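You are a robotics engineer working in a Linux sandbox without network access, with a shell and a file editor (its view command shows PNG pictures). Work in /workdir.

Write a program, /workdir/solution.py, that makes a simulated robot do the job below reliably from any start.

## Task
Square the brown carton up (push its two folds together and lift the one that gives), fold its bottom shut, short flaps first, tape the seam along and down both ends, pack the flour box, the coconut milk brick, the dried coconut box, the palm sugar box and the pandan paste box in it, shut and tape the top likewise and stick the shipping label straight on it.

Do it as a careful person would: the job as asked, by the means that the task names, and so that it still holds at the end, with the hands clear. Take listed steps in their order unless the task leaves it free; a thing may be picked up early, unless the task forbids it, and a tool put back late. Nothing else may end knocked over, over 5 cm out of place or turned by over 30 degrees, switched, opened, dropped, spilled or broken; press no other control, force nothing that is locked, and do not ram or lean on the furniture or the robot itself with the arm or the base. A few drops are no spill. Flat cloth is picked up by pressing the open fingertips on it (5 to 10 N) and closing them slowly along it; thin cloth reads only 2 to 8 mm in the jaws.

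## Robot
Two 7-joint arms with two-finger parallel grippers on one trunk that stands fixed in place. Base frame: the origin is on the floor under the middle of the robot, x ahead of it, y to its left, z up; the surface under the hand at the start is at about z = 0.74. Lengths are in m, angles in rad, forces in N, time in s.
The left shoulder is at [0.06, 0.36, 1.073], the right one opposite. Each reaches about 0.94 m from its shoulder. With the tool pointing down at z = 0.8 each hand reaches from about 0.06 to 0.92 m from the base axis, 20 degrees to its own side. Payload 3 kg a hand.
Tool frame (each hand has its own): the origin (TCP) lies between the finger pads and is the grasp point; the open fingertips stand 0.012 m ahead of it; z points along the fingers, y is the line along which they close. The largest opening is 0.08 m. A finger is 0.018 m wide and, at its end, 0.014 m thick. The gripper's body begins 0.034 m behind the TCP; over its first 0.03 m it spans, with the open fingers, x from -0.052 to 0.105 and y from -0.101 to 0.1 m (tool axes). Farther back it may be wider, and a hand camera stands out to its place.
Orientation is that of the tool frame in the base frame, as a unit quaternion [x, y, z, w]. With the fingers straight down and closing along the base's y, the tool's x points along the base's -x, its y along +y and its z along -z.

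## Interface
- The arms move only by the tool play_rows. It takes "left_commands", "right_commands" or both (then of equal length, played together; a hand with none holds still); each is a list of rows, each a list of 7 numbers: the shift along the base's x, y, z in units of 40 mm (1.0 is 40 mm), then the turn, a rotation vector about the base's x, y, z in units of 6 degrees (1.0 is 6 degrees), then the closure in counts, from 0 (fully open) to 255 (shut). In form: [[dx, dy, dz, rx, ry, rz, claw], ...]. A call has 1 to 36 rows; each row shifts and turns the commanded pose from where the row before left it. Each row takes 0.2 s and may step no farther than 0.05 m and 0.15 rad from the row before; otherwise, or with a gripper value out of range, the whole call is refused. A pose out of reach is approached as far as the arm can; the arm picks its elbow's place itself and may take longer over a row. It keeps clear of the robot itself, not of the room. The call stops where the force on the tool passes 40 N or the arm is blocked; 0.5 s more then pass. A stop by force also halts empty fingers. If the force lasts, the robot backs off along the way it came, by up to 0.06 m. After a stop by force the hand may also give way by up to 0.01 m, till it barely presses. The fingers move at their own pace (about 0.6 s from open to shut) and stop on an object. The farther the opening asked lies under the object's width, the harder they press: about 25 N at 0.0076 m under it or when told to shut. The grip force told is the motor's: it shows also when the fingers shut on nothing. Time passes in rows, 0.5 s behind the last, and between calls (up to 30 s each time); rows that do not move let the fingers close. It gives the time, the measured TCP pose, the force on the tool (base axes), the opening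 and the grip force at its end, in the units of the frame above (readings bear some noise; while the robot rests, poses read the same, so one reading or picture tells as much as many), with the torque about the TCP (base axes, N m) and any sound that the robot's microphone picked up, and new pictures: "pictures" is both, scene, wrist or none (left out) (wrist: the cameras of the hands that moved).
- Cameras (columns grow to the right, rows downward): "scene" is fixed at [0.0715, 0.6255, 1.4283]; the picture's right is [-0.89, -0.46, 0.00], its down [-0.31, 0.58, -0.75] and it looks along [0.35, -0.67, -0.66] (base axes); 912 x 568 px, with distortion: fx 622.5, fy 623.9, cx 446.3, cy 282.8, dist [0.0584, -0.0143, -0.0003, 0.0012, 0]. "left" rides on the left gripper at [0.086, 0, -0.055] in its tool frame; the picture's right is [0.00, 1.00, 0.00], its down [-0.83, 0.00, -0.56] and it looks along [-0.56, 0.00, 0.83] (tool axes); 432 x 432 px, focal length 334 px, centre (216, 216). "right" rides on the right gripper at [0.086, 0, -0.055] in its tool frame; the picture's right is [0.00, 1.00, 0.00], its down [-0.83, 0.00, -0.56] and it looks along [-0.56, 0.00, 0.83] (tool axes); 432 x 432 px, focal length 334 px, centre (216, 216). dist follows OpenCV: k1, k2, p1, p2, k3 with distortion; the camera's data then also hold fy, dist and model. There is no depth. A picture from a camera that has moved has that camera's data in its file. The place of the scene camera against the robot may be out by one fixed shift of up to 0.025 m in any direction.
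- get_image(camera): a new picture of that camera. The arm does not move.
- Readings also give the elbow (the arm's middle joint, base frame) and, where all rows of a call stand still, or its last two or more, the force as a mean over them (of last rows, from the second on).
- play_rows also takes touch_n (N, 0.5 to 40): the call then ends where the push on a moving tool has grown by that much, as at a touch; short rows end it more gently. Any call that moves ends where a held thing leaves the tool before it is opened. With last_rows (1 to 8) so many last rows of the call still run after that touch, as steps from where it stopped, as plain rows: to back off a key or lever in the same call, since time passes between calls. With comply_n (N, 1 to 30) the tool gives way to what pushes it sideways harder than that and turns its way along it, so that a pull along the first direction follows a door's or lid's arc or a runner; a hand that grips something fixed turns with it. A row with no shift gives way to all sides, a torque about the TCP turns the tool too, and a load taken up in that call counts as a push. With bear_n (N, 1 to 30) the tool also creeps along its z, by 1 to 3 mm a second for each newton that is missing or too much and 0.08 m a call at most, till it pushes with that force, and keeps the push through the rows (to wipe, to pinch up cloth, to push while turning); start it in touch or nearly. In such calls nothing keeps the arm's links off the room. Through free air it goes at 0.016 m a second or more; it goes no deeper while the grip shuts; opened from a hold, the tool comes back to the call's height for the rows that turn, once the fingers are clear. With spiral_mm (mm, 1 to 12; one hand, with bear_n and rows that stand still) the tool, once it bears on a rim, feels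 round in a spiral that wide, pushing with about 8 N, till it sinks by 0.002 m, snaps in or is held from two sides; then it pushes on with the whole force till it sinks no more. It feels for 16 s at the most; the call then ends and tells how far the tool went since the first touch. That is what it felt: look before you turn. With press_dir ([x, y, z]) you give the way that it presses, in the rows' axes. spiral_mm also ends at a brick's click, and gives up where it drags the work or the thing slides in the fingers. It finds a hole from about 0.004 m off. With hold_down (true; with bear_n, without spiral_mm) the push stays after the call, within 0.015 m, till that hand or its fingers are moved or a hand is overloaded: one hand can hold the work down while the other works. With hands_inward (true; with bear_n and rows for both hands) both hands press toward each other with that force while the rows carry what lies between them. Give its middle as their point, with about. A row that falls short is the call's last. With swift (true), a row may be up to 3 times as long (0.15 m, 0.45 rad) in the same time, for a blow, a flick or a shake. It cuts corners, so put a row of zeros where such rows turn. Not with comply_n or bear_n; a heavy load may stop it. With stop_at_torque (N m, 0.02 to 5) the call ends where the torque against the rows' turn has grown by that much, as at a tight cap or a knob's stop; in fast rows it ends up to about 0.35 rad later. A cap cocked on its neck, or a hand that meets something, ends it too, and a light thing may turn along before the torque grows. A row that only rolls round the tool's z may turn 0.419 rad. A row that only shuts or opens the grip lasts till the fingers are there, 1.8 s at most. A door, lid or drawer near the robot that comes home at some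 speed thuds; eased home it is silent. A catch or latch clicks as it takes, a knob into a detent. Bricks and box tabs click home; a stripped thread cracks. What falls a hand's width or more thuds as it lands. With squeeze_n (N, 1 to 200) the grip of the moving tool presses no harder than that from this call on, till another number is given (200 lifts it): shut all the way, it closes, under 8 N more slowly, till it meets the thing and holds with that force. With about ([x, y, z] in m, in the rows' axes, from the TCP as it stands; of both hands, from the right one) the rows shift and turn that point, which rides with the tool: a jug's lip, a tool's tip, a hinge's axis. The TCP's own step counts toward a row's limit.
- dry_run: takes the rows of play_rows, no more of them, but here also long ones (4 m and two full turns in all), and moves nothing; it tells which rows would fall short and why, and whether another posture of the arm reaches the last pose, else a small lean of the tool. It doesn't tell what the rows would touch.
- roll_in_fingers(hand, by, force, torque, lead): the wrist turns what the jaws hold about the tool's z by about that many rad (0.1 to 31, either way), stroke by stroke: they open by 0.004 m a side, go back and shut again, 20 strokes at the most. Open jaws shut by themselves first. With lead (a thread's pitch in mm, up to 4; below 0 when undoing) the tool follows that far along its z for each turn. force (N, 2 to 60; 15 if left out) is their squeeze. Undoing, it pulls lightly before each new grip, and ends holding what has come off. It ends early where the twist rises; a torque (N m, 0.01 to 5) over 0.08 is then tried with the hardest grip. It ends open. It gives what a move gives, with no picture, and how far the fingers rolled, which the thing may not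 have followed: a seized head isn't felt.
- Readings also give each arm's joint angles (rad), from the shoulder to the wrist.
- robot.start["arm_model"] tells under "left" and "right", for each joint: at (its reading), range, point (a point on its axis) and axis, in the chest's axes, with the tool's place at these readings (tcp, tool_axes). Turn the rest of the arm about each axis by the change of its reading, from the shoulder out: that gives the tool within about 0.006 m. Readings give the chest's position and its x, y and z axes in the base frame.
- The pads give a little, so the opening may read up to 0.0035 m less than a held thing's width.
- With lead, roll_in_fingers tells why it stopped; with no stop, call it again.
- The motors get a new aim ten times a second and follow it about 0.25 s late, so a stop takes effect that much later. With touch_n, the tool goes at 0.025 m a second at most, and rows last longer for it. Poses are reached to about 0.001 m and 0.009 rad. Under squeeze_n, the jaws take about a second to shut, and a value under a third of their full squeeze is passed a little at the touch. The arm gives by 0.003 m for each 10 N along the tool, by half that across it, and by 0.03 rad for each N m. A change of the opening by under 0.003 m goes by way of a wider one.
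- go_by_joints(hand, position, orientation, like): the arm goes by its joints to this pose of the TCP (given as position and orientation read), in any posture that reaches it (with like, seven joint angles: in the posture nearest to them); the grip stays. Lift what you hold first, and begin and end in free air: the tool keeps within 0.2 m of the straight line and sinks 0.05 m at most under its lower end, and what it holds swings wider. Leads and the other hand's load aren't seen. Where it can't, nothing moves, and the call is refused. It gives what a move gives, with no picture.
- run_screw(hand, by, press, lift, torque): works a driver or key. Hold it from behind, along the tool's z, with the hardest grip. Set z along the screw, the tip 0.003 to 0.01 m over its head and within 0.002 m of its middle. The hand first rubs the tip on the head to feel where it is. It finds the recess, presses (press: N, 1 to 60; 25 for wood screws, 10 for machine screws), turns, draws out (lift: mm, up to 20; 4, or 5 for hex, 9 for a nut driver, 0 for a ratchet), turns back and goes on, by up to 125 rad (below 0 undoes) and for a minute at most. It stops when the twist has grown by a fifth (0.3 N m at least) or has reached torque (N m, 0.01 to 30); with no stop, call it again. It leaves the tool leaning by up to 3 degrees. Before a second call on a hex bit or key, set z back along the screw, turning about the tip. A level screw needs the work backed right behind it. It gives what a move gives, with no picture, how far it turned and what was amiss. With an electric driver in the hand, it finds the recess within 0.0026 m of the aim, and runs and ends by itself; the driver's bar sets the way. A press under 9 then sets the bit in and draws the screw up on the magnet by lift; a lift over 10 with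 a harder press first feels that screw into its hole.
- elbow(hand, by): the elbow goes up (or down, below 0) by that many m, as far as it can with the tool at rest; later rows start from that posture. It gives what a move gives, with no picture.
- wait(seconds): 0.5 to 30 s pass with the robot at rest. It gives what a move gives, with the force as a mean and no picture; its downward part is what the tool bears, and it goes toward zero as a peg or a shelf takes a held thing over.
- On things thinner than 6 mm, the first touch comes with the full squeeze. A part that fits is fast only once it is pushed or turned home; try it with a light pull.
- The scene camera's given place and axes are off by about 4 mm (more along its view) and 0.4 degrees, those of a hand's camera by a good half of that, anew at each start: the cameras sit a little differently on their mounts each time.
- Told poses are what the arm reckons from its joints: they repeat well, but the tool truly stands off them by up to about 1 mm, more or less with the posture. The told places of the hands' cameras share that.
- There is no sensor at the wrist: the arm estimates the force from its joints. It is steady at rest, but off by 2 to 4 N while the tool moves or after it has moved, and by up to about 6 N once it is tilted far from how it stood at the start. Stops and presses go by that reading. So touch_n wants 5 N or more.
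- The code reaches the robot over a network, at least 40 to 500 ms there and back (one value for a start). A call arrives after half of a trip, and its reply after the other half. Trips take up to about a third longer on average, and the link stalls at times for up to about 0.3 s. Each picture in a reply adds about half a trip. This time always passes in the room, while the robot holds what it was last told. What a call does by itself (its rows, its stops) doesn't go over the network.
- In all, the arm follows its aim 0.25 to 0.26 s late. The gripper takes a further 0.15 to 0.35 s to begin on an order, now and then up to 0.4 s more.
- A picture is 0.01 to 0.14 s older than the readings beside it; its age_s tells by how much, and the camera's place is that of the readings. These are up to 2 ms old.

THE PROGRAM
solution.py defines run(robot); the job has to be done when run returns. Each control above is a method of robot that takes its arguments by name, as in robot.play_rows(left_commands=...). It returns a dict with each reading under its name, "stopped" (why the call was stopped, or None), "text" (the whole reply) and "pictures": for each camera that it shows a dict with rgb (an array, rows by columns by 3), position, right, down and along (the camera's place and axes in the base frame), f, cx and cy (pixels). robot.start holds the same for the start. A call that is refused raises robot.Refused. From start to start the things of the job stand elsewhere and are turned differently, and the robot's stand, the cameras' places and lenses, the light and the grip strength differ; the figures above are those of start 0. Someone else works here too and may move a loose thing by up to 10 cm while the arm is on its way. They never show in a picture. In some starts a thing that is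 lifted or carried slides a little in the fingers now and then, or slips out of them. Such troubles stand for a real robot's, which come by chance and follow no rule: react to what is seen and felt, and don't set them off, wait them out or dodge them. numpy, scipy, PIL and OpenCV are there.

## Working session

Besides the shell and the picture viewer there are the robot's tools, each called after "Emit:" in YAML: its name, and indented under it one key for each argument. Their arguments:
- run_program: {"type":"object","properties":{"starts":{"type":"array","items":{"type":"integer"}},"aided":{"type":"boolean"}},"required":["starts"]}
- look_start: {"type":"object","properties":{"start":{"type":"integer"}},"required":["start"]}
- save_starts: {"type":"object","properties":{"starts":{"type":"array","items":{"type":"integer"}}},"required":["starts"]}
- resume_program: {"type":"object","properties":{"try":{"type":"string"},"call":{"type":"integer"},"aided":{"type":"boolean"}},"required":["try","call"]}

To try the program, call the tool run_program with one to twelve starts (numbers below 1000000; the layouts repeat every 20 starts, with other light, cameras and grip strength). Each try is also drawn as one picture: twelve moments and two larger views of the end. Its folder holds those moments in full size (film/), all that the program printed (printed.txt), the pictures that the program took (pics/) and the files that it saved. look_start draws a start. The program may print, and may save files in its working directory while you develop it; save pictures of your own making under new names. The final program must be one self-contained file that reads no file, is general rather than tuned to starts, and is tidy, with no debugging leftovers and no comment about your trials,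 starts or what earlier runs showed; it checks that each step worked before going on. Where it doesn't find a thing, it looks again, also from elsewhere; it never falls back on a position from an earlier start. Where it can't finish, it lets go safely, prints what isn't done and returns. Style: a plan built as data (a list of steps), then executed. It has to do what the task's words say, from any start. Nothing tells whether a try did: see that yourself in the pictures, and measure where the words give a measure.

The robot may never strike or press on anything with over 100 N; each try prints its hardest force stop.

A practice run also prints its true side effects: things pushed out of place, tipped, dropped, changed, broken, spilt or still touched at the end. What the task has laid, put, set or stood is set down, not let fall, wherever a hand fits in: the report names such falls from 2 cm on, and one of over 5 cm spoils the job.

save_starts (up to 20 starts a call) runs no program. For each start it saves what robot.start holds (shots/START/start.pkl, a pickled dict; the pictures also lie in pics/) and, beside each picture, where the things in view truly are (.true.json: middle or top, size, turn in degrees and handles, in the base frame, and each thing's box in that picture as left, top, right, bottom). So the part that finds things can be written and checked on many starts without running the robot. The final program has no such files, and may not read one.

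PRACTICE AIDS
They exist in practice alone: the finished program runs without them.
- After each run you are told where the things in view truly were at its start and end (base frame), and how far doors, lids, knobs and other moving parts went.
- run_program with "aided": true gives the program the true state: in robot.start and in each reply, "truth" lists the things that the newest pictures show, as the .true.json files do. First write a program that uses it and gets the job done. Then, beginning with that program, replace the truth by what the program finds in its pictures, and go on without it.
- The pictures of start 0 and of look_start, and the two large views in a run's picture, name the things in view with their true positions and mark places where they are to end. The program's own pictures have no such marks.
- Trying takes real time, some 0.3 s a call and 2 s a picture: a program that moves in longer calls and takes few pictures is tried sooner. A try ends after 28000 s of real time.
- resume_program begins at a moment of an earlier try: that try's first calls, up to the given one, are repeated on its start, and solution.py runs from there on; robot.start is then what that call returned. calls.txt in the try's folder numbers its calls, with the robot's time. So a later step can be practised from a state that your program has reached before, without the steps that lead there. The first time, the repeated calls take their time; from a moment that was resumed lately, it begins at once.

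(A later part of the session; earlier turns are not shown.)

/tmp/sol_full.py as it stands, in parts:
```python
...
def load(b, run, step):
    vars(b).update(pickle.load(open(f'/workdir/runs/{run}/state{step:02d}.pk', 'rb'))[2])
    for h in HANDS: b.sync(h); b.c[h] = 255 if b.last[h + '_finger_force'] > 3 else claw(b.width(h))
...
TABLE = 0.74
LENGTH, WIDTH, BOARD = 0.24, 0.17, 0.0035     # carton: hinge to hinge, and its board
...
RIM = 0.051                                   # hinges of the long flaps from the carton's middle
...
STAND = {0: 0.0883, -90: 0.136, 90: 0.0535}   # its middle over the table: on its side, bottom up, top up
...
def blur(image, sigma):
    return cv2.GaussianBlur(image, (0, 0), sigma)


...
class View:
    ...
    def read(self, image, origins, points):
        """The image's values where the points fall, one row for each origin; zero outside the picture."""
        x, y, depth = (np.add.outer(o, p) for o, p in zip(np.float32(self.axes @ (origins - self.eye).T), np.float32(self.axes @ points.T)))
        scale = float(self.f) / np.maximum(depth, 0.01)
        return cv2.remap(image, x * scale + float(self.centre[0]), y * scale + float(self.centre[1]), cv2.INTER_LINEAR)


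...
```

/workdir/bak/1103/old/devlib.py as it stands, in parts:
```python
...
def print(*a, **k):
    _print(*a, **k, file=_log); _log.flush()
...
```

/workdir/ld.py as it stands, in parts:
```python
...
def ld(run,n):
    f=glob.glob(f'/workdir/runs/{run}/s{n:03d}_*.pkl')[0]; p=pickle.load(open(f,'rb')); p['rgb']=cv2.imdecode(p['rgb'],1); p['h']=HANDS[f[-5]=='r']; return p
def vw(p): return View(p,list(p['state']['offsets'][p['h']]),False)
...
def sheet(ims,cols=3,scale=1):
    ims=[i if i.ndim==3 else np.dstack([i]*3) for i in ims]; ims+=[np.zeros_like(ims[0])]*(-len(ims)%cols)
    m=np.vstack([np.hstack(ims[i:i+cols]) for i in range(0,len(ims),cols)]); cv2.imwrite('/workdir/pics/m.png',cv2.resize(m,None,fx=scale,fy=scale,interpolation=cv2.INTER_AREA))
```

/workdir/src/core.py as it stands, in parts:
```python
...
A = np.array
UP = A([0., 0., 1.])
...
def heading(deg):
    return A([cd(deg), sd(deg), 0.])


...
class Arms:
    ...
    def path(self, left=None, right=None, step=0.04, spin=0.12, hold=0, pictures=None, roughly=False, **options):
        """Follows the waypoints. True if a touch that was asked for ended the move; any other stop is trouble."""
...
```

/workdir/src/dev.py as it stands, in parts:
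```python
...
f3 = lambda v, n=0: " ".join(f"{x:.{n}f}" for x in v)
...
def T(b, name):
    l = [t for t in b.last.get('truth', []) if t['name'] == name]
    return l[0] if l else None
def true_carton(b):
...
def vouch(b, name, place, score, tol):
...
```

```bash
cd /workdir; ./lg2 067 'TROUBLE|unrolled|SHORT|WATCH|eased|trouble' 14 260; ./lg5 067
```

```text
== 067_start0
SHORT ['right hand out of reach, approached as far as the arm can: row 6 (row 6: the arm would meet the other arm; short by 0.005 m and 0.017 rad)']
TROUBLE ['tape:1135', 'roll:1093', 'path:175'] the right hand cannot get there
  [trouble] #113 |L 491 320 1080 F -2 0 -1 w0 |R 240 153 1035 F 0 -1 -3 w22 
SHORT ['right hand out of reach, approached as far as the arm can: row 6 (row 6: the arm would meet the other arm; short by 0.01 m and 0.0 rad)']
TROUBLE ['tape:1140', 'wall:1110', 'roll:1093', 'path:166'] stopped in row 12 (right hand): the force on the tool passed its limit at 43 N
  [trouble] #167 |L 514 -109 940 F -2 -0 -2 w0 |R 236 146 1004 F 0 -2 7 w27
== 067_start4
   eased left
SHORT ['right hand out of reach, approached as far as the arm can: row 6 (row 6: the arm would meet the other arm; short by 0.005 m and 0.017 rad)']
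TROUBLE ['tape:1135', 'roll:1093', 'path:175'] the right hand cannot get there
  [trouble] #125 |L 564 323 1078 F 1 -2 1 w0 |R 304 151 1035 F -3 -3 -5 w22 rip
SHORT ['right hand out of reach, approached as far as the arm can: row 9 (row 9: the arm would meet the other arm; short by 0.005 m and 0.017 rad)']
TROUBLE ['tape:1135', 'roll:1093', 'path:175'] the right hand cannot get there
  [trouble] #174 |L 564 323 1080 F 0 -1 1 w0 |R 309 151 1038 F -1 -3 -4 w22
== 067_start7
   eased left
   eased right
   unrolled {'first end': 3, 'seam': 11, 'last end': 4}
   eased right
   eased right
   unrolled {'first end': 6, 'seam': 11, 'last end': 3}
   eased left
   eased right
== 067_start13
   unrolled {'first end': 6, 'seam': 11, 'last end': 4}
   eased left
   eased right
TROUBLE ['pack:1306', 'take_box:1235', 'go:179', 'path:166'] stopped in row 2 (left hand): the force on the tool passed its limit at 46 N
  [trouble] #318 |L 542 251 811 F 1 0 0 w52 |R 421 -421 1079 F -1 -2 0 w80
TROUBLE ['pack:1306', 'take_box:1242', 'by:182', 'go:179', 'path:166'] stopped in row 4 (left hand): the held thing left the tool
  [trouble] #346 |L 538 247 801 F 0 -2 -0 w21 |R 420 -420 1080 F -1 -1 -0 w80
start0
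  G 3.4 -0.3 -1.0
  G 3.9 0.1 -1.5 |-12,45 -4.2 s0 23.0R |-12,45 -2.3 s0 23.6RR /-112 -0.6 /-110 10.5R /-110 7.6 /-50 8.5RR /0 13.3RRR /60 10.1RR /90 7.9RR /113 8.7R
  G 4.9 0.3 -1.5
  G 4.1 -0.3 -1.5 |-12,45 0.4 s0 22.0 /-112 -2.0 /-110 -1.2R /-110 0.7 /-110 -1.1 /-110 -1.8 /-50 -0.6 /0 -1.0 /60 -1.8 /90 -1.8S /113 -2.1 |6,-73 -4.4 s0 22.7 |-14,-73 -4.0 s0 24.1
start4
  G 2.3 0.4 -2.1
  G 2.8 -0.1 -1.9 |-12,45 -5.5 s0 23.2R |-12,45 -6.3 s0 23.7RR /-112 -0.1 /-110 7.9R /-50 7.1RR /0 10.3RRR /60 9.1RRR /90 8.0R /113 8.1 /113 8.1 /90 14.2 /60 10.1R /0 10.2RRR /-50 6.8RR /-110 6.4RR /-110 10.8 /-50 11.6RR /0 20.8RR /60 11.7RR /90 11.8RR /113 12.1
  G 3.4 0.4 -1.7
  G 3.4 -0.8 -0.9 |-12,45 -0.8 s0 21.9 /-112 -0.7 /-110 1.9R /-110 2.1 /-110 -0.6 /-110 -0.4 /-50 0.2 /0 -0.9 /60 -1.3S /90 -0.9 /113 -1.5
start7
  G 1.2 0.3 -1.3
  G 1.5 0.4 -1.8 |-12,45 -1.9 s0 23.0R |-12,45 -3.7 s0 23.4RR /-112 -1.8 /-110 6.1R /-110 5.2 /-110 10.0 /-110 7.8 /-50 6.9RR /0 8.8RRR /60 7.7RR /90 8.4RR /113 6.9R |6,-73 0.1 s0 21.8 |-14,-73 0.8 s0 21.8 |-57,-73 7.1 s0 22.6RR |-57,-73 5.5 s0 23.4RR |-57,-54 2.1 s0 23.0 |-57,-47 1.8 s0 23.0 |-57,-41 2.1 s0 22.6 |-57,-36 5.0 s0 22.6 |-57,-31 10.5 s0 22.6 |-57,-31 -0.8 s0 22.2
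  G 1.7 -0.2 -1.0
  G 1.5 -0.0 -1.3 |-12,45 -6.4 s0 23.0RSR |-12,45 -7.1 s0 23.4RSRRSR /-112 0.4 /-110 6.7R /-50 3.9RR /0 9.9RRR /60 5.1RR /90 8.4RR /113 8.1R |6,-73 -1.1 s0 21.8 |-14,-73 -1.2 s0 21.8 |-57,-73 6.2 s0 22.6RRSR |-57,-54 2.0 s0 22.6 |-57,-47 1.2 s0 22.6 |-57,-41 -1.8 s0 22.6 |-57,-36 3.8 s0 22.6 |-57,-31 7.8 s0 23.0 |-57,-31 1.0 s0 21.8
start13
  G 0.3 0.1 -1.6
  G 0.6 0.3 -1.2 |-12,45 -3.8 s0 21.9RR |-12,45 -5.7 s0 22.1RRRR /-112 -0.1 /-110 5.1R /-110 6.1 /-110 8.4 /-50 7.1RR /0 13.0RR /60 3.5RRR /90 6.8RR /113 6.1R |6,-73 -1.5 s0 21.9 |-14,-73 -1.9 s0 21.9 |-57,-73 7.2 s0 22.1RR |-57,-73 8.9 s0 22.3RR |-57,-54 1.2 s0 22.3 |-57,-47 1.8 s0 22.3 |-57,-41 2.0 s0 22.3S |-57,-41 -1.4 s0 22.3
```

```bash
cd /workdir && nproc; free -g | head -2; ./lg2 067 '^[0-9]+ |spot' 60 100 | tr '\n' ';' | sed 's/==/\n==/g; s/  */ /g' | cut -c1-1500
```

```text
2
               total        used        free      shared  buff/cache   available
Mem:               3           0           3           0           0           3

== 067_start0;0 find everything #0 t=0 real=0;1 push the folds together #6 t=7 real=17;2 set the carton square #21 t=70 real=104;3 turn it bottom up #32 t=125 real=158; spot 440 -70 room 16;4 fold the short bottom flaps #43 t=153 real=193;5 fold the long bottom flaps #52 t=183 real=237;6 swing it round for the gun #65 t=238 real=311; spot 440 -100 room 31;7 tape the bottom #77 t=263 real=346;
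== 067_start4;0 find everything #0 t=0 real=0;1 push the folds together #6 t=9 real=18;2 set the carton square #21 t=78 real=105;3 turn it bottom up #32 t=138 real=164; spot 544 -110 room 12;4 fold the short bottom flaps #43 t=171 real=209;5 fold the long bottom flaps #52 t=205 real=257;6 swing it round for the gun #65 t=264 real=334; spot 514 -100 room 22;7 tape the bottom #76 t=293 real=370;
== 067_start7;0 find everything #0 t=0 real=0;1 push the folds together #6 t=7 real=17;2 set the carton square #21 t=69 real=99;3 turn it bottom up #32 t=124 real=154; spot 478 -100 room 16;4 fold the short bottom flaps #43 t=151 real=186;5 fold the long bottom flaps #54 t=193 real=241;6 swing it round for the gun #67 t=246 real=314; spot 478 -100 room 60;7 tape the bottom #78 t=272 real=344;8 put the gun back #135 t=436 real=606;9 swing it back #142 t=454 real=631; spot 478 -100 room 24;10 turn it on its side #155 t=492 real=683; spot 478 -100 room 13;11 turn it top up #166 t=516 real=712; spot 460 -140 room 14;12 set it clear of the boxes #176 t=541 real=742; spot 458 -150 room 21;13 pack the flour box #182 t=546 real=751;14 pack the coconut milk brick #209 t=606 real=819;15 pack the dried coconut box #232 t=659 real=882;16 pack the palm sugar box #251 t=701 real=933;17 pack the pandan paste box #274 t=758 real=1000;18 set it within easy reach #293 t=796 real=1042; spot 480 -100 room 35;19 fold the short top flaps #304 t=826 real=1082;20 fold the long top flaps #313 t=857 real=1133;21 swing it round for the gun #328 t=920 real=1229; spot 480 -100 room 50;22 tape the top #340 t=948 real=1270;23 put the gun back #391 t=1091 real=1535;24 stick the label on #398 t=1110 real=1558;25 take the hands away #437 t=1204 real=1665;99 end #438 t=1210 real=1669;
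== 067_start13;0 find everything #0 t=0 real=0;1 push the folds together #6 t=8 real=18;2 set the carton square #21 t=72 real=100;3 turn it bottom up #32 t=128 real=158; spot 476 -100 room 16;4 fold the short bottom flaps #45 t=162 real=198;5 fold the long bottom flaps #54 t=193 real=244;6 swing it round for the gun #67 t=249 real=314; spot 476 -100 room 51;7 tape the bottom #79 t=276 real=347;8 put the gun back #131 t=428 real=607;9 swing it back #138 t=448 real=635; spot 476 -100 room 24;10 turn it on its side #152 t=494 real=689; spot 476 -100 room 14;11 turn it top up #163 t=521 real=721; spot 476 -70 room 13;12 set it clear of the boxes #174 t=548 real=756; spot 506 -110 room 12;13 pack the flour box #189 t=578 real=794;14 pack the coconut milk brick #216 t=642 real=870;15 pack the dried coconut box #239 t=699 real=943; spot 466 -110 room 49;16 pack the palm sugar box #273 t=781 real=1036;17 pack the pandan paste box #297 t=839 real=1103; spot 476 -100 room 49; spot 476 -100 room 48;
```

```bash
cd /workdir && grep -n -B14 -A6 TROUBLE runs/067_start13/log.txt | sed 's/; the commanded pose.*//' | cut -c1-170 | head -60; grep -n "tape the bottom" runs/067_start4/log.txt
```

```text
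181-  [set] #288 |L 401 334 1078 F 1 1 -1 w80 |R 484 -132 815 F 0 -2 -0 w52
182-  [pushed] #293 |L 401 334 1078 F 0 1 -1 w80 |R 486 -108 820 F -1 4 7 w78
183-   carton 0.19 @ 468 -141 -90 err 1.4 -5.5 -0.4 !! z 52 up 1.00 res 1 rW=90 lT=-9 (s54)
184-   palm suga 0.64 @ 484 -176 -8 err -2.2 2.2 -7.6 z 49 (s54)
185-17 pack the pandan paste box #297 t=839 real=1103
186-   carton 0.27 @ 468 -136 -90 err 1.0 -1.4 -0.0 z 52 up 1.00 res 1 rW=90 lT=-9 (s56)
187-   spot 476 -100 room 49
188-  [clamp -5.7] #304 |L 470 4 819 F -2 11 -1 w31 |R 468 -273 821 F -3 -12 1 w31
189-  [turned] #306 |L 480 40 843 F -0 9 -4 w31 |R 477 -237 846 F -0 -9 -2 w31
190-  [down] #307 |L 480 40 819 F 1 11 -2 w31 |R 477 -237 822 F -2 -10 -0 w31
191-   carton 0.25 @ 477 -101 -90 err 1.1 -1.7 -0.2 z 53 up 1.00 res 1 rW=90 lT=-9 (s58)
192-   pandan pa 1.03 @ 538 248 65 err -0.2 0.6 0.2 z 17 (s59)
193-   variant left -115 -12 8 -4
194-STOPPED stopped in row 2 (left hand): the force on the tool passed its limit at 46 N (the readings are from after the stop)
195:TROUBLE ['pack:1306', 'take_box:1235', 'go:179', 'path:166'] stopped in row 2 (left hand): the force on the tool passed its limit at 46 N (the readings are from after
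196-  [trouble] #318 |L 542 251 811 F 1 0 0 w52 |R 421 -421 1079 F -1 -2 0 w80
197-   carton 0.25 @ 477 -101 -90 err 1.1 -1.7 -0.2 z 53 up 1.00 res 1 rW=90 lT=-9 (s61)
198-   carton 0.16 @ 476 -86 -90 err 0.2 12.6 0.1 !! z 53 up 1.00 res 1 rW=90 lT=-9 (s62)
199-   pandan pa 0.43 @ 484 -86 0 err -54.2 -333.0 -65.0 z 17 (s62)
200-   carton 0.27 @ 477 -100 -90 err 1.0 -1.3 -0.3 z 53 up 1.00 res 1 rW=90 lT=-9 (s64)
201-   spot 476 -100 room 48
202-   carton 0.25 @ 477 -100 -90 err 1.0 -1.3 -0.3 z 53 up 1.00 res 1 rW=90 lT=-9 (s66)
203-   pandan pa 1.06 @ 538 248 65 err -0.2 0.6 0.2 z 17 (s67)
204-   variant left -115 -12 8 -4
205-  [gripped] #345 |L 538 247 773 F -1 -0 1 w32 |R 420 -420 1080 F 0 -2 0 w80
206-STOPPED stopped in row 4 (left hand): the held thing left the tool
207:TROUBLE ['pack:1306', 'take_box:1242', 'by:182', 'go:179', 'path:166'] stopped in row 4 (left hand): the held thing left the tool
208-  [trouble] #346 |L 538 247 801 F 0 -2 -0 w21 |R 420 -420 1080 F -1 -1 -0 w80
46:7 tape the bottom #76 t=293 real=370
```

```bash
cd /workdir && ls runs/067_start13 | head -20 | tr '\n' ' '; sed -n 314,322p runs/067_start13/calls.txt | cut -c1-400; cat ld.py | head -40; python3 -c "
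import json
for n in (13,):
    t=json.load(open(f'shots/{n}/pics/000_left.true.json')) if __import__('os').path.exists(f'shots/{n}/pics/000_left.true.json') else None
    print(t and [ (x['name'],x.get('size')) for x in (t if isinstance(t,list) else t['things']) if 'carton' not in x['name']])
"
```

```text
calls.txt film film.png log.txt pics printed.txt s001_00l.pkl s002_00r.pkl s003_00l.pkl s004_00r.pkl s005_01l.pkl s006_01r.pkl s007_01r.pkl s008_02r.pkl s009_03l.pkl s010_03r.pkl s011_04l.pkl s012_04r.pkl s013_05l.pkl s014_05r.pkl 314 882.3 s play_rows
315 882.5 s get_image
316 889.8 s play_rows
317 890.8 s elbow
318 892.1 s play_rows
319 893.2 s play_rows
320 895.2 s play_rows
321 896.1 s play_rows
322 897.0 s play_rows
import pickle,glob,os,time,sys
os.system('cd /workdir; cat src/core.py $(cat src/PARTS) > /tmp/lib.py')
exec(open('/tmp/lib.py').read())
def note(*a): print(*a)
f3 = lambda v, n=0: " ".join(f"{x:.{n}f}" for x in v)
def ld(run,n):
    f=glob.glob(f'/workdir/runs/{run}/s{n:03d}_*.pkl')[0]; p=pickle.load(open(f,'rb')); p['rgb']=cv2.imdecode(p['rgb'],1); p['h']=HANDS[f[-5]=='r']; return p
def vw(p): return View(p,list(p['state']['offsets'][p['h']]),False)
def draw(p,*items):
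    im=np.ascontiguousarray(p['rgb'][...,::-1]); v=vw(p)
    for shape,place in items:
        R=turn(UP,place[3]); pts=shape.points[shape.in_sight((v.eye-place[:3])@R)]@R.T+place[:3]
        for x,y in v.project(pts): cv2.circle(im,(int(round(x)),int(round(y))),1,(0,255,0),-1)
    return im
def sheet(ims,cols=3,scale=1):
    ims=[i if i.ndim==3 else np.dstack([i]*3) for i in ims]; ims+=[np.zeros_like(ims[0])]*(-len(ims)%cols)
    m=np.vstack([np.hstack(ims[i:i+cols]) for i in range(0,len(ims),cols)]); cv2.imwrite('/workdir/pics/m.png',cv2.resize(m,None,fx=scale,fy=scale,interpolation=cv2.INTER_AREA))
[('flour box', [0.12, 0.055, 0.04]), ('coconut milk brick', [0.08, 0.05, 0.036]), ('dried coconut box', [0.1, 0.055, 0.038]), ('palm sugar box', [0.07, 0.052, 0.034]), ('pandan paste box', [0.085, 0.034, 0.034]), ('shipping label', [0.076, 0.114, 0.0]), ('label feeder', [0.12, 0.118, 0.075]), ('wooden pusher', [0.068, 0.058, 0.082])]
```

```bash
cd /workdir && python3 - <<'EOF'
exec(open('/workdir/ld.py').read())
ims=[]
for run,pat in (('067_start13','s059'),('067_start13','s060'),):
    p=ld(run,int(pat[1:])); ims.append(np.ascontiguousarray(p['rgb'][...,::-1]))
for run in ('067_start7','067_start13'):
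    fs=sorted(glob.glob(f'/workdir/runs/{run}/s*_07l.pkl')+glob.glob(f'/workdir/runs/{run}/s*_22l.pkl')+glob.glob(f'/workdir/runs/{run}/s*_08r.pkl')+glob.glob(f'/workdir/runs/{run}/s*_23r.pkl'))
    print([os.path.basename(f) for f in fs])
for run,ns in (('067_start7',()),):
    pass
sheet(ims,2)
EOF
```

```text
['s017_07l.pkl', 's023_07l.pkl', 's025_07l.pkl', 's026_08r.pkl', 's062_22l.pkl', 's068_22l.pkl', 's070_22l.pkl', 's071_23r.pkl']
['s017_07l.pkl', 's023_07l.pkl', 's025_07l.pkl', 's026_08r.pkl']
```

View /workdir/pics/m.png

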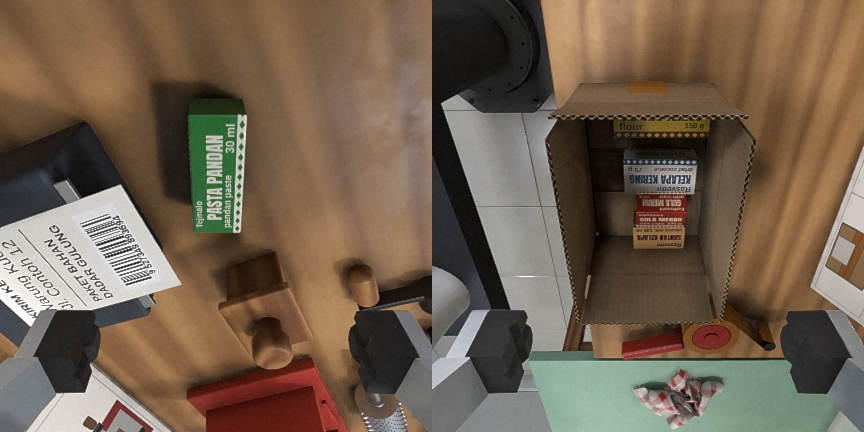

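```bash
cd /workdir; python3 - <<'EOF'
exec(open('/workdir/ld.py').read())
ims=[]
for run,ns in (('067_start7',(25,26,70,71)),('067_start13',(25,26))):
    for n in ns:
        p=ld(run,n); ims.append(np.ascontiguousarray(p['rgb'][...,::-1]))
sheet(ims,3)
EOF
sed -n '/^7 tape/,/^8 put/p' runs/067_start7/log.txt | tail -32 | sed 's/|L[^|]*|R/R/; s/  */ /g; s/np.float64//g; s/\(0\.[0-9][0-9][0-9]\)[0-9]*/\1/g; s/ [lrfb][BTW]=[0-9.]*//g' | tr '\n' ' ' | sed 's/ \[/\n[/g; s/  */ /g' | cut -c1-150
```

```text
 0.1 -1.7 -0.9 shift 0.0 -1.1 w21.8 478 -100 -50.6 z 136 up -1.00 
[(0.143, -0.014, -73)] #123 R 262 148 1009 F -3 -1 -3 w22 0.8 -1.9 0.1 shift 0.0 -1.1 w21.8 478 -100 -50.4 z 136 up -1.00 
[(0.125, -0.057, -73)] #124 R 271 136 966 F -6 4 -2 w23 rip rip 7.1 -0.7 1.0 shift 0.0 -1.1 w22.6 478 -103 -49.1 z 136 up -1.00 
[(0.122, -0.057, -73)] #125 R 273 134 967 F -3 4 -5 w23 rip rip 5.5 1.5 -1.5 shift 0.0 -1.1 w23.4 479 -103 -49.0 z 136 up -1.00 
[(0.129, -0.057, -54)] #126 R 296 107 1021 F -2 1 -4 w23 2.1 0.7 -1.0 shift 0.0 -1.1 w23.0 479 -103 -49.0 z 136 up -1.00 
[(0.129, -0.057, -47)] #127 R 309 93 1038 F -2 1 -8 w23 1.8 0.6 -4.1 shift 0.0 -1.1 w23.0 479 -103 -49.0 z 136 up -1.00 
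[(0.129, -0.057, -41)] #128 R 320 79 1051 F -2 1 -5 w23 2.1 0.5 -1.4 shift 0.0 -1.1 w22.6 479 -103 -49.0 z 136 up -1.00 
[(0.129, -0.057, -36)] #129 R 329 68 1061 F -4 3 -4 w23 5.0 0.1 -0.9 shift 0.0 -1.1 w22.6 479 -103 -49.0 z 136 up -1.00 
[(0.129, -0.057, -31)] #130 R 338 57 1070 F -7 8 -2 w23 10.5 0.7 2.0 shift 0.0 -1.1 w22.6 479 -103 -49.0 z 136 up -1.00 
[(0.175, -0.057, -31)] #131 R 312 90 1067 F -1 -2 -5 w22 -0.8 -0.7 -1.3 shift 0.0 -1.1 w22.2 479 -103 -49.0 z 136 up -1.00 unrolled {'first end': 3, '
[way] #133 R 578 -500 1201 F -3 2 -4 w22 snap 8 put the gun back #135 t=436 real=606 
```

View /workdir/pics/m.png

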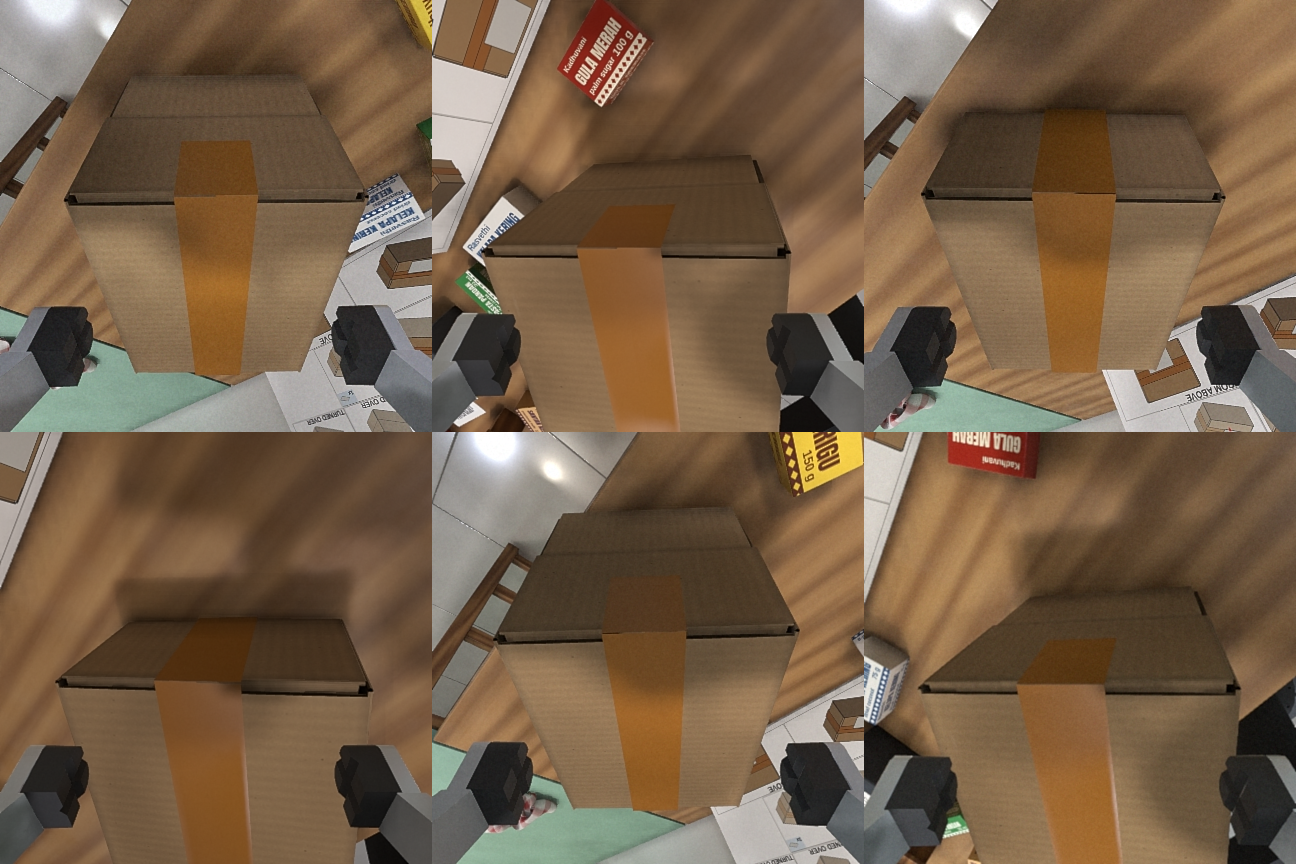

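```bash
cd /workdir && for s in 0 4; do sed -n '/TROUBLE/,$p' runs/067_start$s/log.txt | head -26 | sed 's/  */ /g; s/np.float64//g; s/\(0\.[0-9][0-9][0-9]\)[0-9]*/\1/g; s/ [lrfb][BTW]=[0-9.]*//g' | tr '\n' ' ' | sed 's/ \[/\n[/g; s/  */ /g' | cut -c1-230; echo; done
```

```text
TROUBLE
['tape:1135', 'roll:1093', 'path:175'] the right hand cannot get there 
[trouble] #113 |L 491 320 1080 F -2 0 -1 w0 |R 240 153 1035 F 0 -1 -3 w22 SHORT
['right hand out of reach, approached as far as the arm can: row 6 (row 6: the arm would meet the other arm; short by 0.01 m and 0.0 rad)'] 
[gun down] #122 |L 400 330 1080 F 1 -1 -1 w8 |R 455 -400 773 F 2 -1 -2 w22 snap carton 0.21 @ 439 -102 -51 err -3.4 -1.0 -0.1 !! z 136 up -1.00 res 1 (s27) gun 1.44 @ 427 -400 -1 err -3.0 -0.8 0.4 z 29 (s28) 
[gun gripped] #134 |L 359 6 1141 F -0 2 -2 w80 |R 457 -401 771 F 1 -1 1 w22 
[lifted] #138 |L 359 6 1141 F -1 2 -1 w80 |R 466 -401 866 F 1 -2 -3 w22 gun in hand 4.9 0.3 -1.5 97.8 17.2 -2.4 gun in hand 4.1 -0.3 -1.5 98.7 17.3 -2.0 grip 25.1 
[(-0.125, -0.012, 45)] #148 |L 394 -39 942 F 2 1 -2 w80 |R 626 -330 1039 F 2 -0 -3 w22 0.4 -0.7 -0.8 shift 0.0 0.0 w22.0 435 -91 -50.9 z 136 up -1.00 
[(-0.112, 0.018, 10)] #150 |L 394 -39 942 F 1 0 -2 w80 |R 554 -243 1144 F 2 -0 -4 w22 0.1 -0.0 -2.0 shift 0.0 0.0 w22.0 435 -91 -50.9 z 136 up -1.00 
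[(-0.11, 0.01, 10)] #151 |L 394 -39 942 F 1 0 -1 w80 |R 553 -241 1135 F 3 -2 -3 w22 rip -1.8 -1.3 -1.2 shift 0.0 0.0 w22.0 432 -88 -51.0 z 136 up -1.00 
[(-0.11, (0.007), 10)] #152 |L 394 -39 942 F 1 0 -1 w80 |R 553 -241 1133 F 1 -3 -1 w22 -1.6 -2.8 0.7 shift 0.0 -3.0 w22.0 430 -85 -51.0 z 136 up -1.00 
[(-0.11, (0.004), 10)] #153 |L 394 -39 942 F 1 1 -2 w80 |R 553 -241 1130 F 2 -2 -3 w22 -0.7 -1.6 -1.1 shift 0.0 -5.9 w22.0 428 -83 -51.0 z 136 up -1.00 

TROUBLE
['tape:1135', 'roll:1093', 'path:175'] the right hand cannot get there 
[trouble] #125 |L 564 323 1078 F 1 -2 1 w0 |R 304 151 1035 F -3 -3 -5 w22 rip 
[gun down] #134 |L 400 330 1080 F 1 -1 1 w8 |R 591 -509 774 F -2 -3 3 w22 snap carton 0.26 @ 514 -97 -51 err -1.9 -0.2 -0.6 z 136 up -1.00 res 1 (s27) gun 1.37 @ 562 -515 13 err -2.7 -1.0 0.4 z 29 (s28) 
[gun gripped] #146 |L 427 6 1140 F 1 -0 2 w80 |R 592 -508 770 F -0 -0 -1 w22 
[lifted] #150 |L 427 6 1140 F 0 -0 1 w80 |R 601 -506 864 F -2 -0 -5 w22 gun in hand 3.4 0.4 -1.7 96.7 18.3 3.8 gun in hand 3.4 -0.8 -0.9 97.1 17.6 2.6 grip 27.8 
[(-0.125, -0.012, 45)] #160 |L 464 -35 942 F -1 -1 2 w80 |R 697 -326 1037 F -0 -3 -6 w22 -0.8 0.5 -1.8 shift 0.0 0.0 w21.9 507 -86 -50.6 z 136 up -1.00 
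[(-0.112, 0.018, 10)] #162 |L 464 -35 942 F -0 -1 2 w80 |R 625 -237 1142 F -1 -3 -5 w22 -0.3 0.2 -0.7 shift 0.0 0.0 w21.9 507 -86 -50.6 z 136 up -1.00 
[(-0.11, 0.01, 10)] #163 |L 464 -35 942 F 0 0 2 w80 |R 624 -236 1134 F -1 -3 -3 w22 rip -0.5 0.2 1.9 shift 0.0 0.0 w21.9 504 -82 -50.3 z 136 up -1.00 
[(-0.11, (0.007), 10)] #164 |L 464 -35 942 F 0 0 2 w80 |R 624 -236 1132 F 0 -4 -2 w22 -1.8 0.5 2.1 shift 0.0 -2.4 w21.9 502 -80 -50.3 z 136 up -1.00 
[(-0.11, (0.005), 10)] #165 |L 464 -35 942 F 0 -0 0 w80 |R 624 -235 1129 F -1 -4 -5 w22 -1.0 -0.4 -0.6 shift 0.0 -4.8 w21.9 499 -76 -50.4 z 136 up -1.00 
[(-0.11, (0.002), 10)] #166 |L 464 -35 942 F 0 -1 0 w80 |R 624 -235 1126 F -2 -4 -5 w22 
```

```bash
cd /workdir && cat > ce <<'EOF'
#!/usr/bin/env python3
import sys,re,glob
pat=sys.argv[2] if len(sys.argv)>2 else 'carton'
for d in sorted(glob.glob(f'/workdir/runs/{sys.argv[1]}*'),key=lambda d:int(d.split('start')[1])):
    o=d.split('_')[1]; st=''
    for l in open(d+'/log.txt'):
        m=re.match(r'(\d+) ',l)
        if m: st=m.group(1)
        m=re.match(r'\s+('+pat+r')\D* ([\d.]+) @ .* err (\S+) (\S+) (\S+).*\(s(\d+)\)',l)
        if m and (len(sys.argv)<4 or max(abs(float(m.group(3))),abs(float(m.group(4))))>float(sys.argv[3])): o+=f" {st}/s{m.group(6)}:{m.group(2)[-2:]}({float(m.group(3)):.0f},{float(m.group(4)):.0f},{float(m.group(5)):.1f})"
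    print(o)
EOF
chmod +x ce; ./ce 067
```

```text
start0 0/s2:40(-3,-0,0.1) 1/s6:50(-1,-2,-0.3) 1/s7:37(-0,2,0.0) 2/s8:34(-1,2,0.2) 3/s10:29(-3,-1,0.3) 4/s12:32(-2,-1,0.4) 5/s14:35(-2,-1,0.0) 6/s16:24(-1,-2,-0.4) 7/s18:22(0,-1,-1.3) 7/s27:21(-3,-1,-0.1)
start4 0/s2:44(-1,-1,0.0) 1/s6:50(0,-1,0.0) 1/s7:37(0,1,0.0) 2/s8:28(0,-2,-0.3) 3/s10:34(1,-0,-0.2) 4/s12:32(-1,-0,0.1) 5/s14:29(-1,0,-0.0) 6/s16:26(-2,-2,-0.3) 7/s18:28(-1,-0,0.0) 7/s27:26(-2,-0,-0.6)
start7 0/s2:39(0,-1,0.1) 1/s6:41(-1,1,0.5) 1/s7:46(0,-0,0.5) 2/s8:36(0,-3,0.1) 3/s10:33(-0,-1,0.3) 4/s12:32(-0,-2,0.4) 5/s14:35(-2,-2,0.1) 6/s16:28(-2,-2,-0.5) 7/s18:32(-2,-2,0.6) 9/s28:32(-1,-3,0.6) 10/s30:29(-2,-1,0.1) 11/s32:36(-1,-2,0.2) 12/s34:32(-1,-1,0.0) 12/s36:31(-0,-1,0.1) 13/s38:31(-1,-2,-0.1) 13/s41:21(2,-0,0.2) 14/s44:23(2,-5,-0.0) 15/s47:26(0,-4,0.0) 16/s50:20(0,-5,-0.3) 17/s53:21(2,2,0.2) 18/s55:25(-1,-3,-0.1) 19/s57:25(-1,-1,-0.2) 20/s59:31(-1,-1,-0.4) 21/s61:27(-3,-0,0.0) 22/s63:29(0,-2,0.7) 24/s73:29(1,-2,-0.2) 24/s79:27(-17,-18,-0.1)
start13 0/s2:49(0,-1,0.1) 1/s6:45(0,-1,0.2) 1/s7:43(0,-0,0.3) 2/s8:39(1,0,-0.1) 3/s10:34(1,1,0.2) 4/s12:36(0,1,0.1) 5/s14:28(-0,1,-0.4) 6/s16:26(-1,-2,-0.6) 7/s18:25(2,-0,-0.4) 9/s28:32(-1,0,-0.4) 10/s30:30(0,1,0.5) 11/s32:39(0,1,0.3) 12/s34:30(2,-1,-0.3) 12/s36:29(2,-0,-0.2) 13/s38:30(2,-0,-0.2) 13/s41:20(1,-2,-0.0) 14/s44:25(1,-2,-0.3) 15/s46:33(2,-1,-0.0) 15/s48:31(1,-1,-0.1) 15/s51:22(1,-2,-0.1) 16/s54:19(1,-6,-0.4) 17/s56:27(1,-1,-0.0) 17/s58:25(1,-2,-0.2) 17/s61:25(1,-2,-0.2) 17/s62:16(0,13,0.1) 17/s64:27(1,-1,-0.3) 17/s66:25(1,-1,-0.3)
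```

```bash
cd /workdir && cp -r src bak/1150 && cat mock.py | head -70; cat mk20
```

```text
"""kinematic stand-in for the robot: python3 - < mock.py with LAY=n"""
import traceback,os,pickle,sys,numpy as np
sys.path.insert(0,'/workdir'); import bk
from bk import M,ikb,fkb,Rot,A
os.makedirs(f'/tmp/mock{LAY}',exist_ok=True); os.chdir(f'/tmp/mock{LAY}')
G={}; exec(open('/workdir/solution.py').read(),G)
Lay=pickle.load(open('/workdir/layouts.pk','rb'))[LAY]
FR=[.25,.30,.35,.30,.40,.40,.30,.35,.40,.35,.25,.35,.30,.35,.35,.30,.30,.25,.40,.30][LAY]
if 'wooden pusher' in Lay: FR=round((Lay['wooden pusher']['centre'][0]-.203)*20)/20
def tr(n,d):
    t=Lay.get(n); return A([*t['centre'][:2],.74,t['yaw']]) if t else A(d)
P={n:tr(n,[FR+.25,.2,.74,0]) for n in G['BOXES']}; P['label']=tr('shipping label',0)+[0,0,0,90]
P['carton']=tr('brown carton',[FR+.15,P['flour box'][1]-.19,.74,-90]); t=Lay.get('red tape gun')
P['gun']=A([*t['handles'][0][:2],.74,t['yaw']]) if t else A([FR+.15,P['carton'][1]-.42,.74,10])
W=[None]; CUR=[None]; _b=G['begin']
def begin(b,n,t): W[0]=b; CUR[0]=t.replace('pack the ',''); _b(b,n,t)
G['begin']=begin
BX=lambda w:[([0,0,-.0735],[.02,.102,.0365]),([0,0,-.0735],[.032,.06,.0365]),([-.041,0,-.069],[.011,.018,.019]),([.095,0,-.07],[.015,.013,.015]),([0,0,-.19],[.045,.045,.09]),([0,w/2+.01,-.012],[.009,.01,.024]),([0,-w/2-.01,-.012],[.009,.01,.024])]
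class R:
    class Refused(Exception): pass
    def __init__(s):
        s.q={h:M[h]['at'][None].copy() for h in ('left','right')}; s.pose={h:[a[0] for a in fkb(h,s.q[h])[:2]] for h in s.q}; s.w={h:.08 for h in s.q}; s.t=0; s.worst={}; s.start=s.reply()
    def reply(s,stopped=None):
        r=dict(clock=s.t,stopped=stopped,text='heard: rip rip rip snap',pictures={h:{} for h in s.q})
        for h in s.q: r.update({h+'_position':s.pose[h][0],h+'_orientation':Rot.from_matrix(s.pose[h][1]).as_quat(),h+'_ft_force':[0,12 if h=='left' else -12,0],h+'_gripper_width':s.w[h],h+'_finger_force':0,h+'_joint angles':s.q[h][0]})
        return r
    def play_rows(s,touch_n=None,**k):
        hs=[h for h in s.q if k.get(h+'_commands')]; N=len(k[hs[0]+'_commands'])
        f=[x for x in traceback.extract_stack() if x.name not in ('path','go','by','both','travel','look','call','grip','play_rows','find')][-1]; at=f.name[:9]+':'+str(f.lineno)
        def rec(h,kind,v,p):
            key=(G['STEP'][0],h[0],at,kind[0])
            if v<s.worst.get(key,(9,))[0]: s.worst[key]=(v,kind,p.round(2))
        for i in range(N):
            for h in hs:
                r=k[h+'_commands'][i]
                assert np.linalg.norm(r[:3])*.04<=.05 and np.radians(np.linalg.norm(r[3:6])*6)<=.15,r
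                p,Rm=s.pose[h]; p=p+A(r[:3])*.04; Rm=Rot.from_rotvec(np.radians(A(r[3:6])*6)).as_matrix()@Rm; s.pose[h]=[p,Rm]; s.w[h]=.08*(1-r[6]/255)
                if np.linalg.norm(r[:3])>.3 or np.linalg.norm(r[3:6])>.4 or i%3==0 or i==N-1:
                    s.q[h],e,mg=ikb(h,p[None],Rm[None],s.q[h],it=6); lo,hi=M[h]['range'].T; j=np.minimum(s.q[h][0]-lo,hi-s.q[h][0]).argmin()+1
                    rec(h,f'j{j}',-e[0]*10 if e[0]>.004 else mg[0],p)
                    Pj=fkb(h,s.q[h])[2][0]; balls=[(p-Rm[:,2]*d,.058) for d in (.12,.16,.2,.25)]+[(Pj[4],.07),(Pj[3],.09),(p+Rm@[.095,0,-.07],.02),(p+Rm@[0,.08,-.07],.04),(p+Rm@[0,-.08,-.07],.04)]
                    rec(h,'shelf',min(np.linalg.norm(np.maximum([FR+.44-q[0],1.23-q[2],q[1]-.12],0))-r_ for q,r_ in balls)-.01,p)
                    b=W[0]
                    if b and len(b.places)>7:
                        skip=['carton']+[n for n in b.places if n in (b.held,)]+(['gun'] if 'gun' in at else [])+([CUR[0]] if G['STEP'][0] in range(13,18) else [])+(['label'] if 'label' in at or 'take_lab' in at else [])
                        rec(h,'things',b.room(G['hand_hull'](s.pose[h],s.w[h]),b.blocks(skip))-.001,p)
            if np.linalg.norm(s.pose['left'][0]-s.pose['right'][0])<.33:
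                for h,o in (('left','right'),('right','left')):
                    q=(G['hand_hull'](s.pose[h],s.w[h])-s.pose[o][0])@s.pose[o][1]
                    rec('both','hands',min((lambda d:np.linalg.norm(np.maximum(d,0),axis=1)+np.minimum(d.max(1),0))(np.abs(q-c)-e).min() for c,e in BX(s.w[o]))-.006,s.pose[h][0])
        for h in hs:
            p,Rm=s.pose[h]
            if np.linalg.norm(fkb(h,s.q[h])[0][0]-p)>.03 or G['angle_between'](fkb(h,s.q[h])[1][0],Rm)>8: s.q[h]=bk.best(h,[(p,Rm)],24)[0][1]
        s.t+=.7+.2*N
        return s.reply('touch as was asked' if touch_n==7 else None)
    def go_by_joints(s,hand,position,orientation,like):
        Rm=Rot.from_quat(orientation).as_matrix(); s.pose[hand]=[A(position),Rm]; s.q[hand]=ikb(hand,A(position)[None],Rm[None],A(like,float)[None],it=30)[0]; s.t+=5; return s.reply()
    def elbow(s,**k): return s.reply()
    def wait(s,seconds): s.t+=seconds; return s.reply()
    def get_image(s,camera): return s.reply()
class V:
    def __init__(s,*a): s.eye=np.zeros(3)
seen=set()
def vouch(b,name,place,score,tol):
    if name not in seen: seen.add(name); return P[name]
    return place
def shear(b,angles,r=0):
    c,u=b.base(); t=c+u*.07+G['UP']*.07; b.look(right=G['view_pose'](t+np.cross(u,G['UP'])*.2+G['UP']*.27,t,-u)); b.shear=52 if 2 in angles else 90
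G.update(View=V,fit=lambda v,sh,pl,*a,**k:(A(pl,float),1.),table_edge=lambda v,xs,ys,side:FR+.425*(side>0),vouch=vouch,snap=lambda *a:0,require=lambda *a:0); G['Folder'].measure_shear=shear
r=R(); G['run'](r)
#!/bin/bash
cd /workdir; rm -f /tmp/mockres*; echo ${@:-$(seq 0 19)} | tr ' ' '\n' | OMP_NUM_THREADS=1 xargs -P2 -I{} sh -c '(echo "LAY={}"; cat mock.py) | python3 - 2>&1 | tail -4'
python3 mksum.py
```

```bash
cd /workdir && python3 - <<'EOF'
exec(open('/workdir/ld.py').read())
exec(open('/workdir/src/dev.py').read().split('def T(')[1].split('def vouch(')[0].join(['def T(','']))
class B: pass
def truec(p):
    b=B(); b.last={'truth':p['truth']}; b.roll=p['state']['roll']; b.shear=90; return true_carton(b)[0]
for run,ns in (('067_start7',(27,28)),('067_start7',(72,73)),('067_start13',(27,28)),('067_start0',(26,27)),('067_start4',(26,27)),('065_start4',None),('065_start0',None),('065_start13',None),('065_start7',None)):
    sets=[ns] if ns else [[int(os.path.basename(f)[1:4]) for f in sorted(glob.glob(f'/workdir/runs/{run}/s*_{st}[lr].pkl'))[:2]] for st in ('09','24')]
    for ns in sets:
        if len(ns)<2: continue
        ps=[ld(run,n) for n in ns]; pl=truec(ps[1]); roll=ps[0]['state']['roll']
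        if pl is None: pl=ps[1]['state']['places']['carton']
        top=A([*pl[:2],TABLE+STAND[roll]+RIM+BOARD]); u=heading(pl[3]); w=heading(pl[3]+90)
        print(run,ns)
        for p,s in zip(ps,(-1,1)):
            v=vw(p); log=np.log(blur(np.float32(p['rgb'])+4,1.)); warm=log[...,0]-log[...,2]
            pts=A([top+s*u*(LENGTH/2+BOARD)-UP*d for d in np.arange(.085,0,-.01)]+[top+s*u*a for a in np.arange(.11,-.03,-.02)])
            r=[v.read(warm,A([w*o for o in os_]),pts) for os_ in ((-.008,0,.008),(-.05,-.04,.04,.05))]
            print('   ',p['h'][0],f3((r[0].mean(0)-np.median(r[1],axis=0))*100))
EOF
```

```text
067_start7 (27, 28)
    l 1 0 4 56 73 69 76 74 68 63 63 61 62 66 68 64 68
    r -0 0 17 64 68 68 70 71 22 -25 -14 4 13 2 -18 -33 -42
067_start7 (72, 73)
    l 87 85 81 84 80 78 83 82 72 68 63 64 62 61 63 65 70
    r 64 65 67 65 65 67 69 68 -7 -28 -19 1 27 22 10 0 -9
067_start13 (27, 28)
    l -0 0 20 46 45 46 47 47 43 64 63 65 67 69 69 68 69
    r -0 1 22 61 63 69 68 71 12 -23 -9 4 7 -3 -20 -30 -36
067_start0 (26, 27)
    l -0 -4 -1 0 -1 0 1 0 34 72 71 64 68 73 71 71 72
    r -1 1 18 58 58 61 62 65 24 -20 -11 10 20 2 -16 -25 -34
067_start4 (26, 27)
    l 1 -1 -1 0 1 -1 1 1 18 65 58 62 61 60 58 61 65
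    r 1 2 37 68 67 73 71 74 1 -17 -7 7 9 -1 -23 -41 -47
065_start4 [26, 27]
    l -1 -0 -1 -2 -1 -0 -1 -1 -1 1 68 69 70 68 68 69 69
    r 0 2 33 70 70 70 78 75 16 -13 -6 9 16 12 -3 -21 -32
065_start4 [68, 69]
    l 2 25 68 41 4 3 36 55 50 66 65 64 67 66 65 70 68
    r 73 72 71 69 69 71 72 67 -4 -18 -10 5 15 14 2 -15 -28
065_start0 [26, 27]
    l -0 -2 0 0 23 81 85 87 67 73 69 67 68 69 68 70 72
    r 0 -0 -0 -0 16 50 53 61 20 -18 -7 18 28 6 -17 -35 -46
065_start13 [28, 29]
    l 0 1 20 59 57 59 62 61 53 69 66 66 66 66 67 66 69
    r -1 1 22 62 63 65 69 70 14 -23 -10 3 7 -6 -26 -38 -44
065_start7 [26, 27]
    l 1 0 -1 -1 0 1 5 68 66 60 60 66 65 67 69 69 71
    r -0 1 23 70 70 73 75 77 13 -26 -16 2 13 4 -17 -32 -41
```

```bash
cd /workdir && ls runs/067_start7/s*_24* | xargs -n1 basename | tr '\n' ' '; python3 - <<'EOF'
exec(open('/workdir/ld.py').read())
ims=[]
for n in (74,75,76,77,78,79):
    p=ld('067_start7',n); ims.append(np.ascontiguousarray(p['rgb'][...,::-1]))
sheet(ims,3,.8)
EOF
sed -n '/^24 /,$p' runs/067_start7/log.txt | cut -c1-130
```

```text
s072_24l.pkl s073_24r.pkl s074_24l.pkl s075_24l.pkl s076_24r.pkl s077_24r.pkl s078_24l.pkl s079_24r.pkl 24 stick the label on #398 t=1110 real=1558
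   eased left
   eased right
   carton 0.29 @ 476 -109 -47 err 1.3 -1.9 -0.2 z 52 up 1.00 res 1 rW=90 (s73)
   label 1.54 @ 622 264 -15 err 2.5 -0.4 0.1 z 75 (s74)
  [at label] #410 |L 580 275 837 F -1 1 -1 w50 |R 573 -290 1033 F -1 3 0 w80
  [pinched] #411 |L 581 275 839 F 3 -0 6 w0 |R 573 -290 1033 F 0 1 -0 w80
  [pulled] #413 |L 482 300 938 F 1 -2 -0 w0 |R 573 -290 1033 F -2 0 1 w80
  [laid] #417 |L 486 -56 880 F 1 -3 -0 w0 |R 573 -290 1033 F -1 2 0 w80
STOPPED stopped in row 7 (right hand): the force on the tool changed by as much as was asked; the commanded pose now lies on the r
  [pressed] #421 |L 485 -56 879 F 1 -1 -1 w0 |R 538 -112 860 F -0 2 1 w0
STOPPED stopped in row 7 (right hand): the force on the tool changed by as much as was asked; the commanded pose now lies on the r
  [pressed] #427 |L 397 39 1003 F 0 -2 -1 w20 |R 505 -77 860 F -1 3 0 w0
STOPPED stopped in row 7 (right hand): the force on the tool changed by as much as was asked; the commanded pose now lies on the r
  [pressed] #430 |L 397 39 1003 F 1 -1 -0 w20 |R 479 -48 860 F -2 2 2 w0
STOPPED stopped in row 7 (right hand): the force on the tool changed by as much as was asked; the commanded pose now lies on the r
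  [pressed] #433 |L 397 39 1003 F 2 -1 -0 w20 |R 471 -39 860 F -1 2 4 w0
   carton 0.27 @ 455 -125 -47 err -16.8 -18.5 -0.1 !! z 52 up 1.00 res 1 rW=90 (s79)
25 take the hands away #437 t=1204 real=1665
99 end #438 t=1210 real=1669
```

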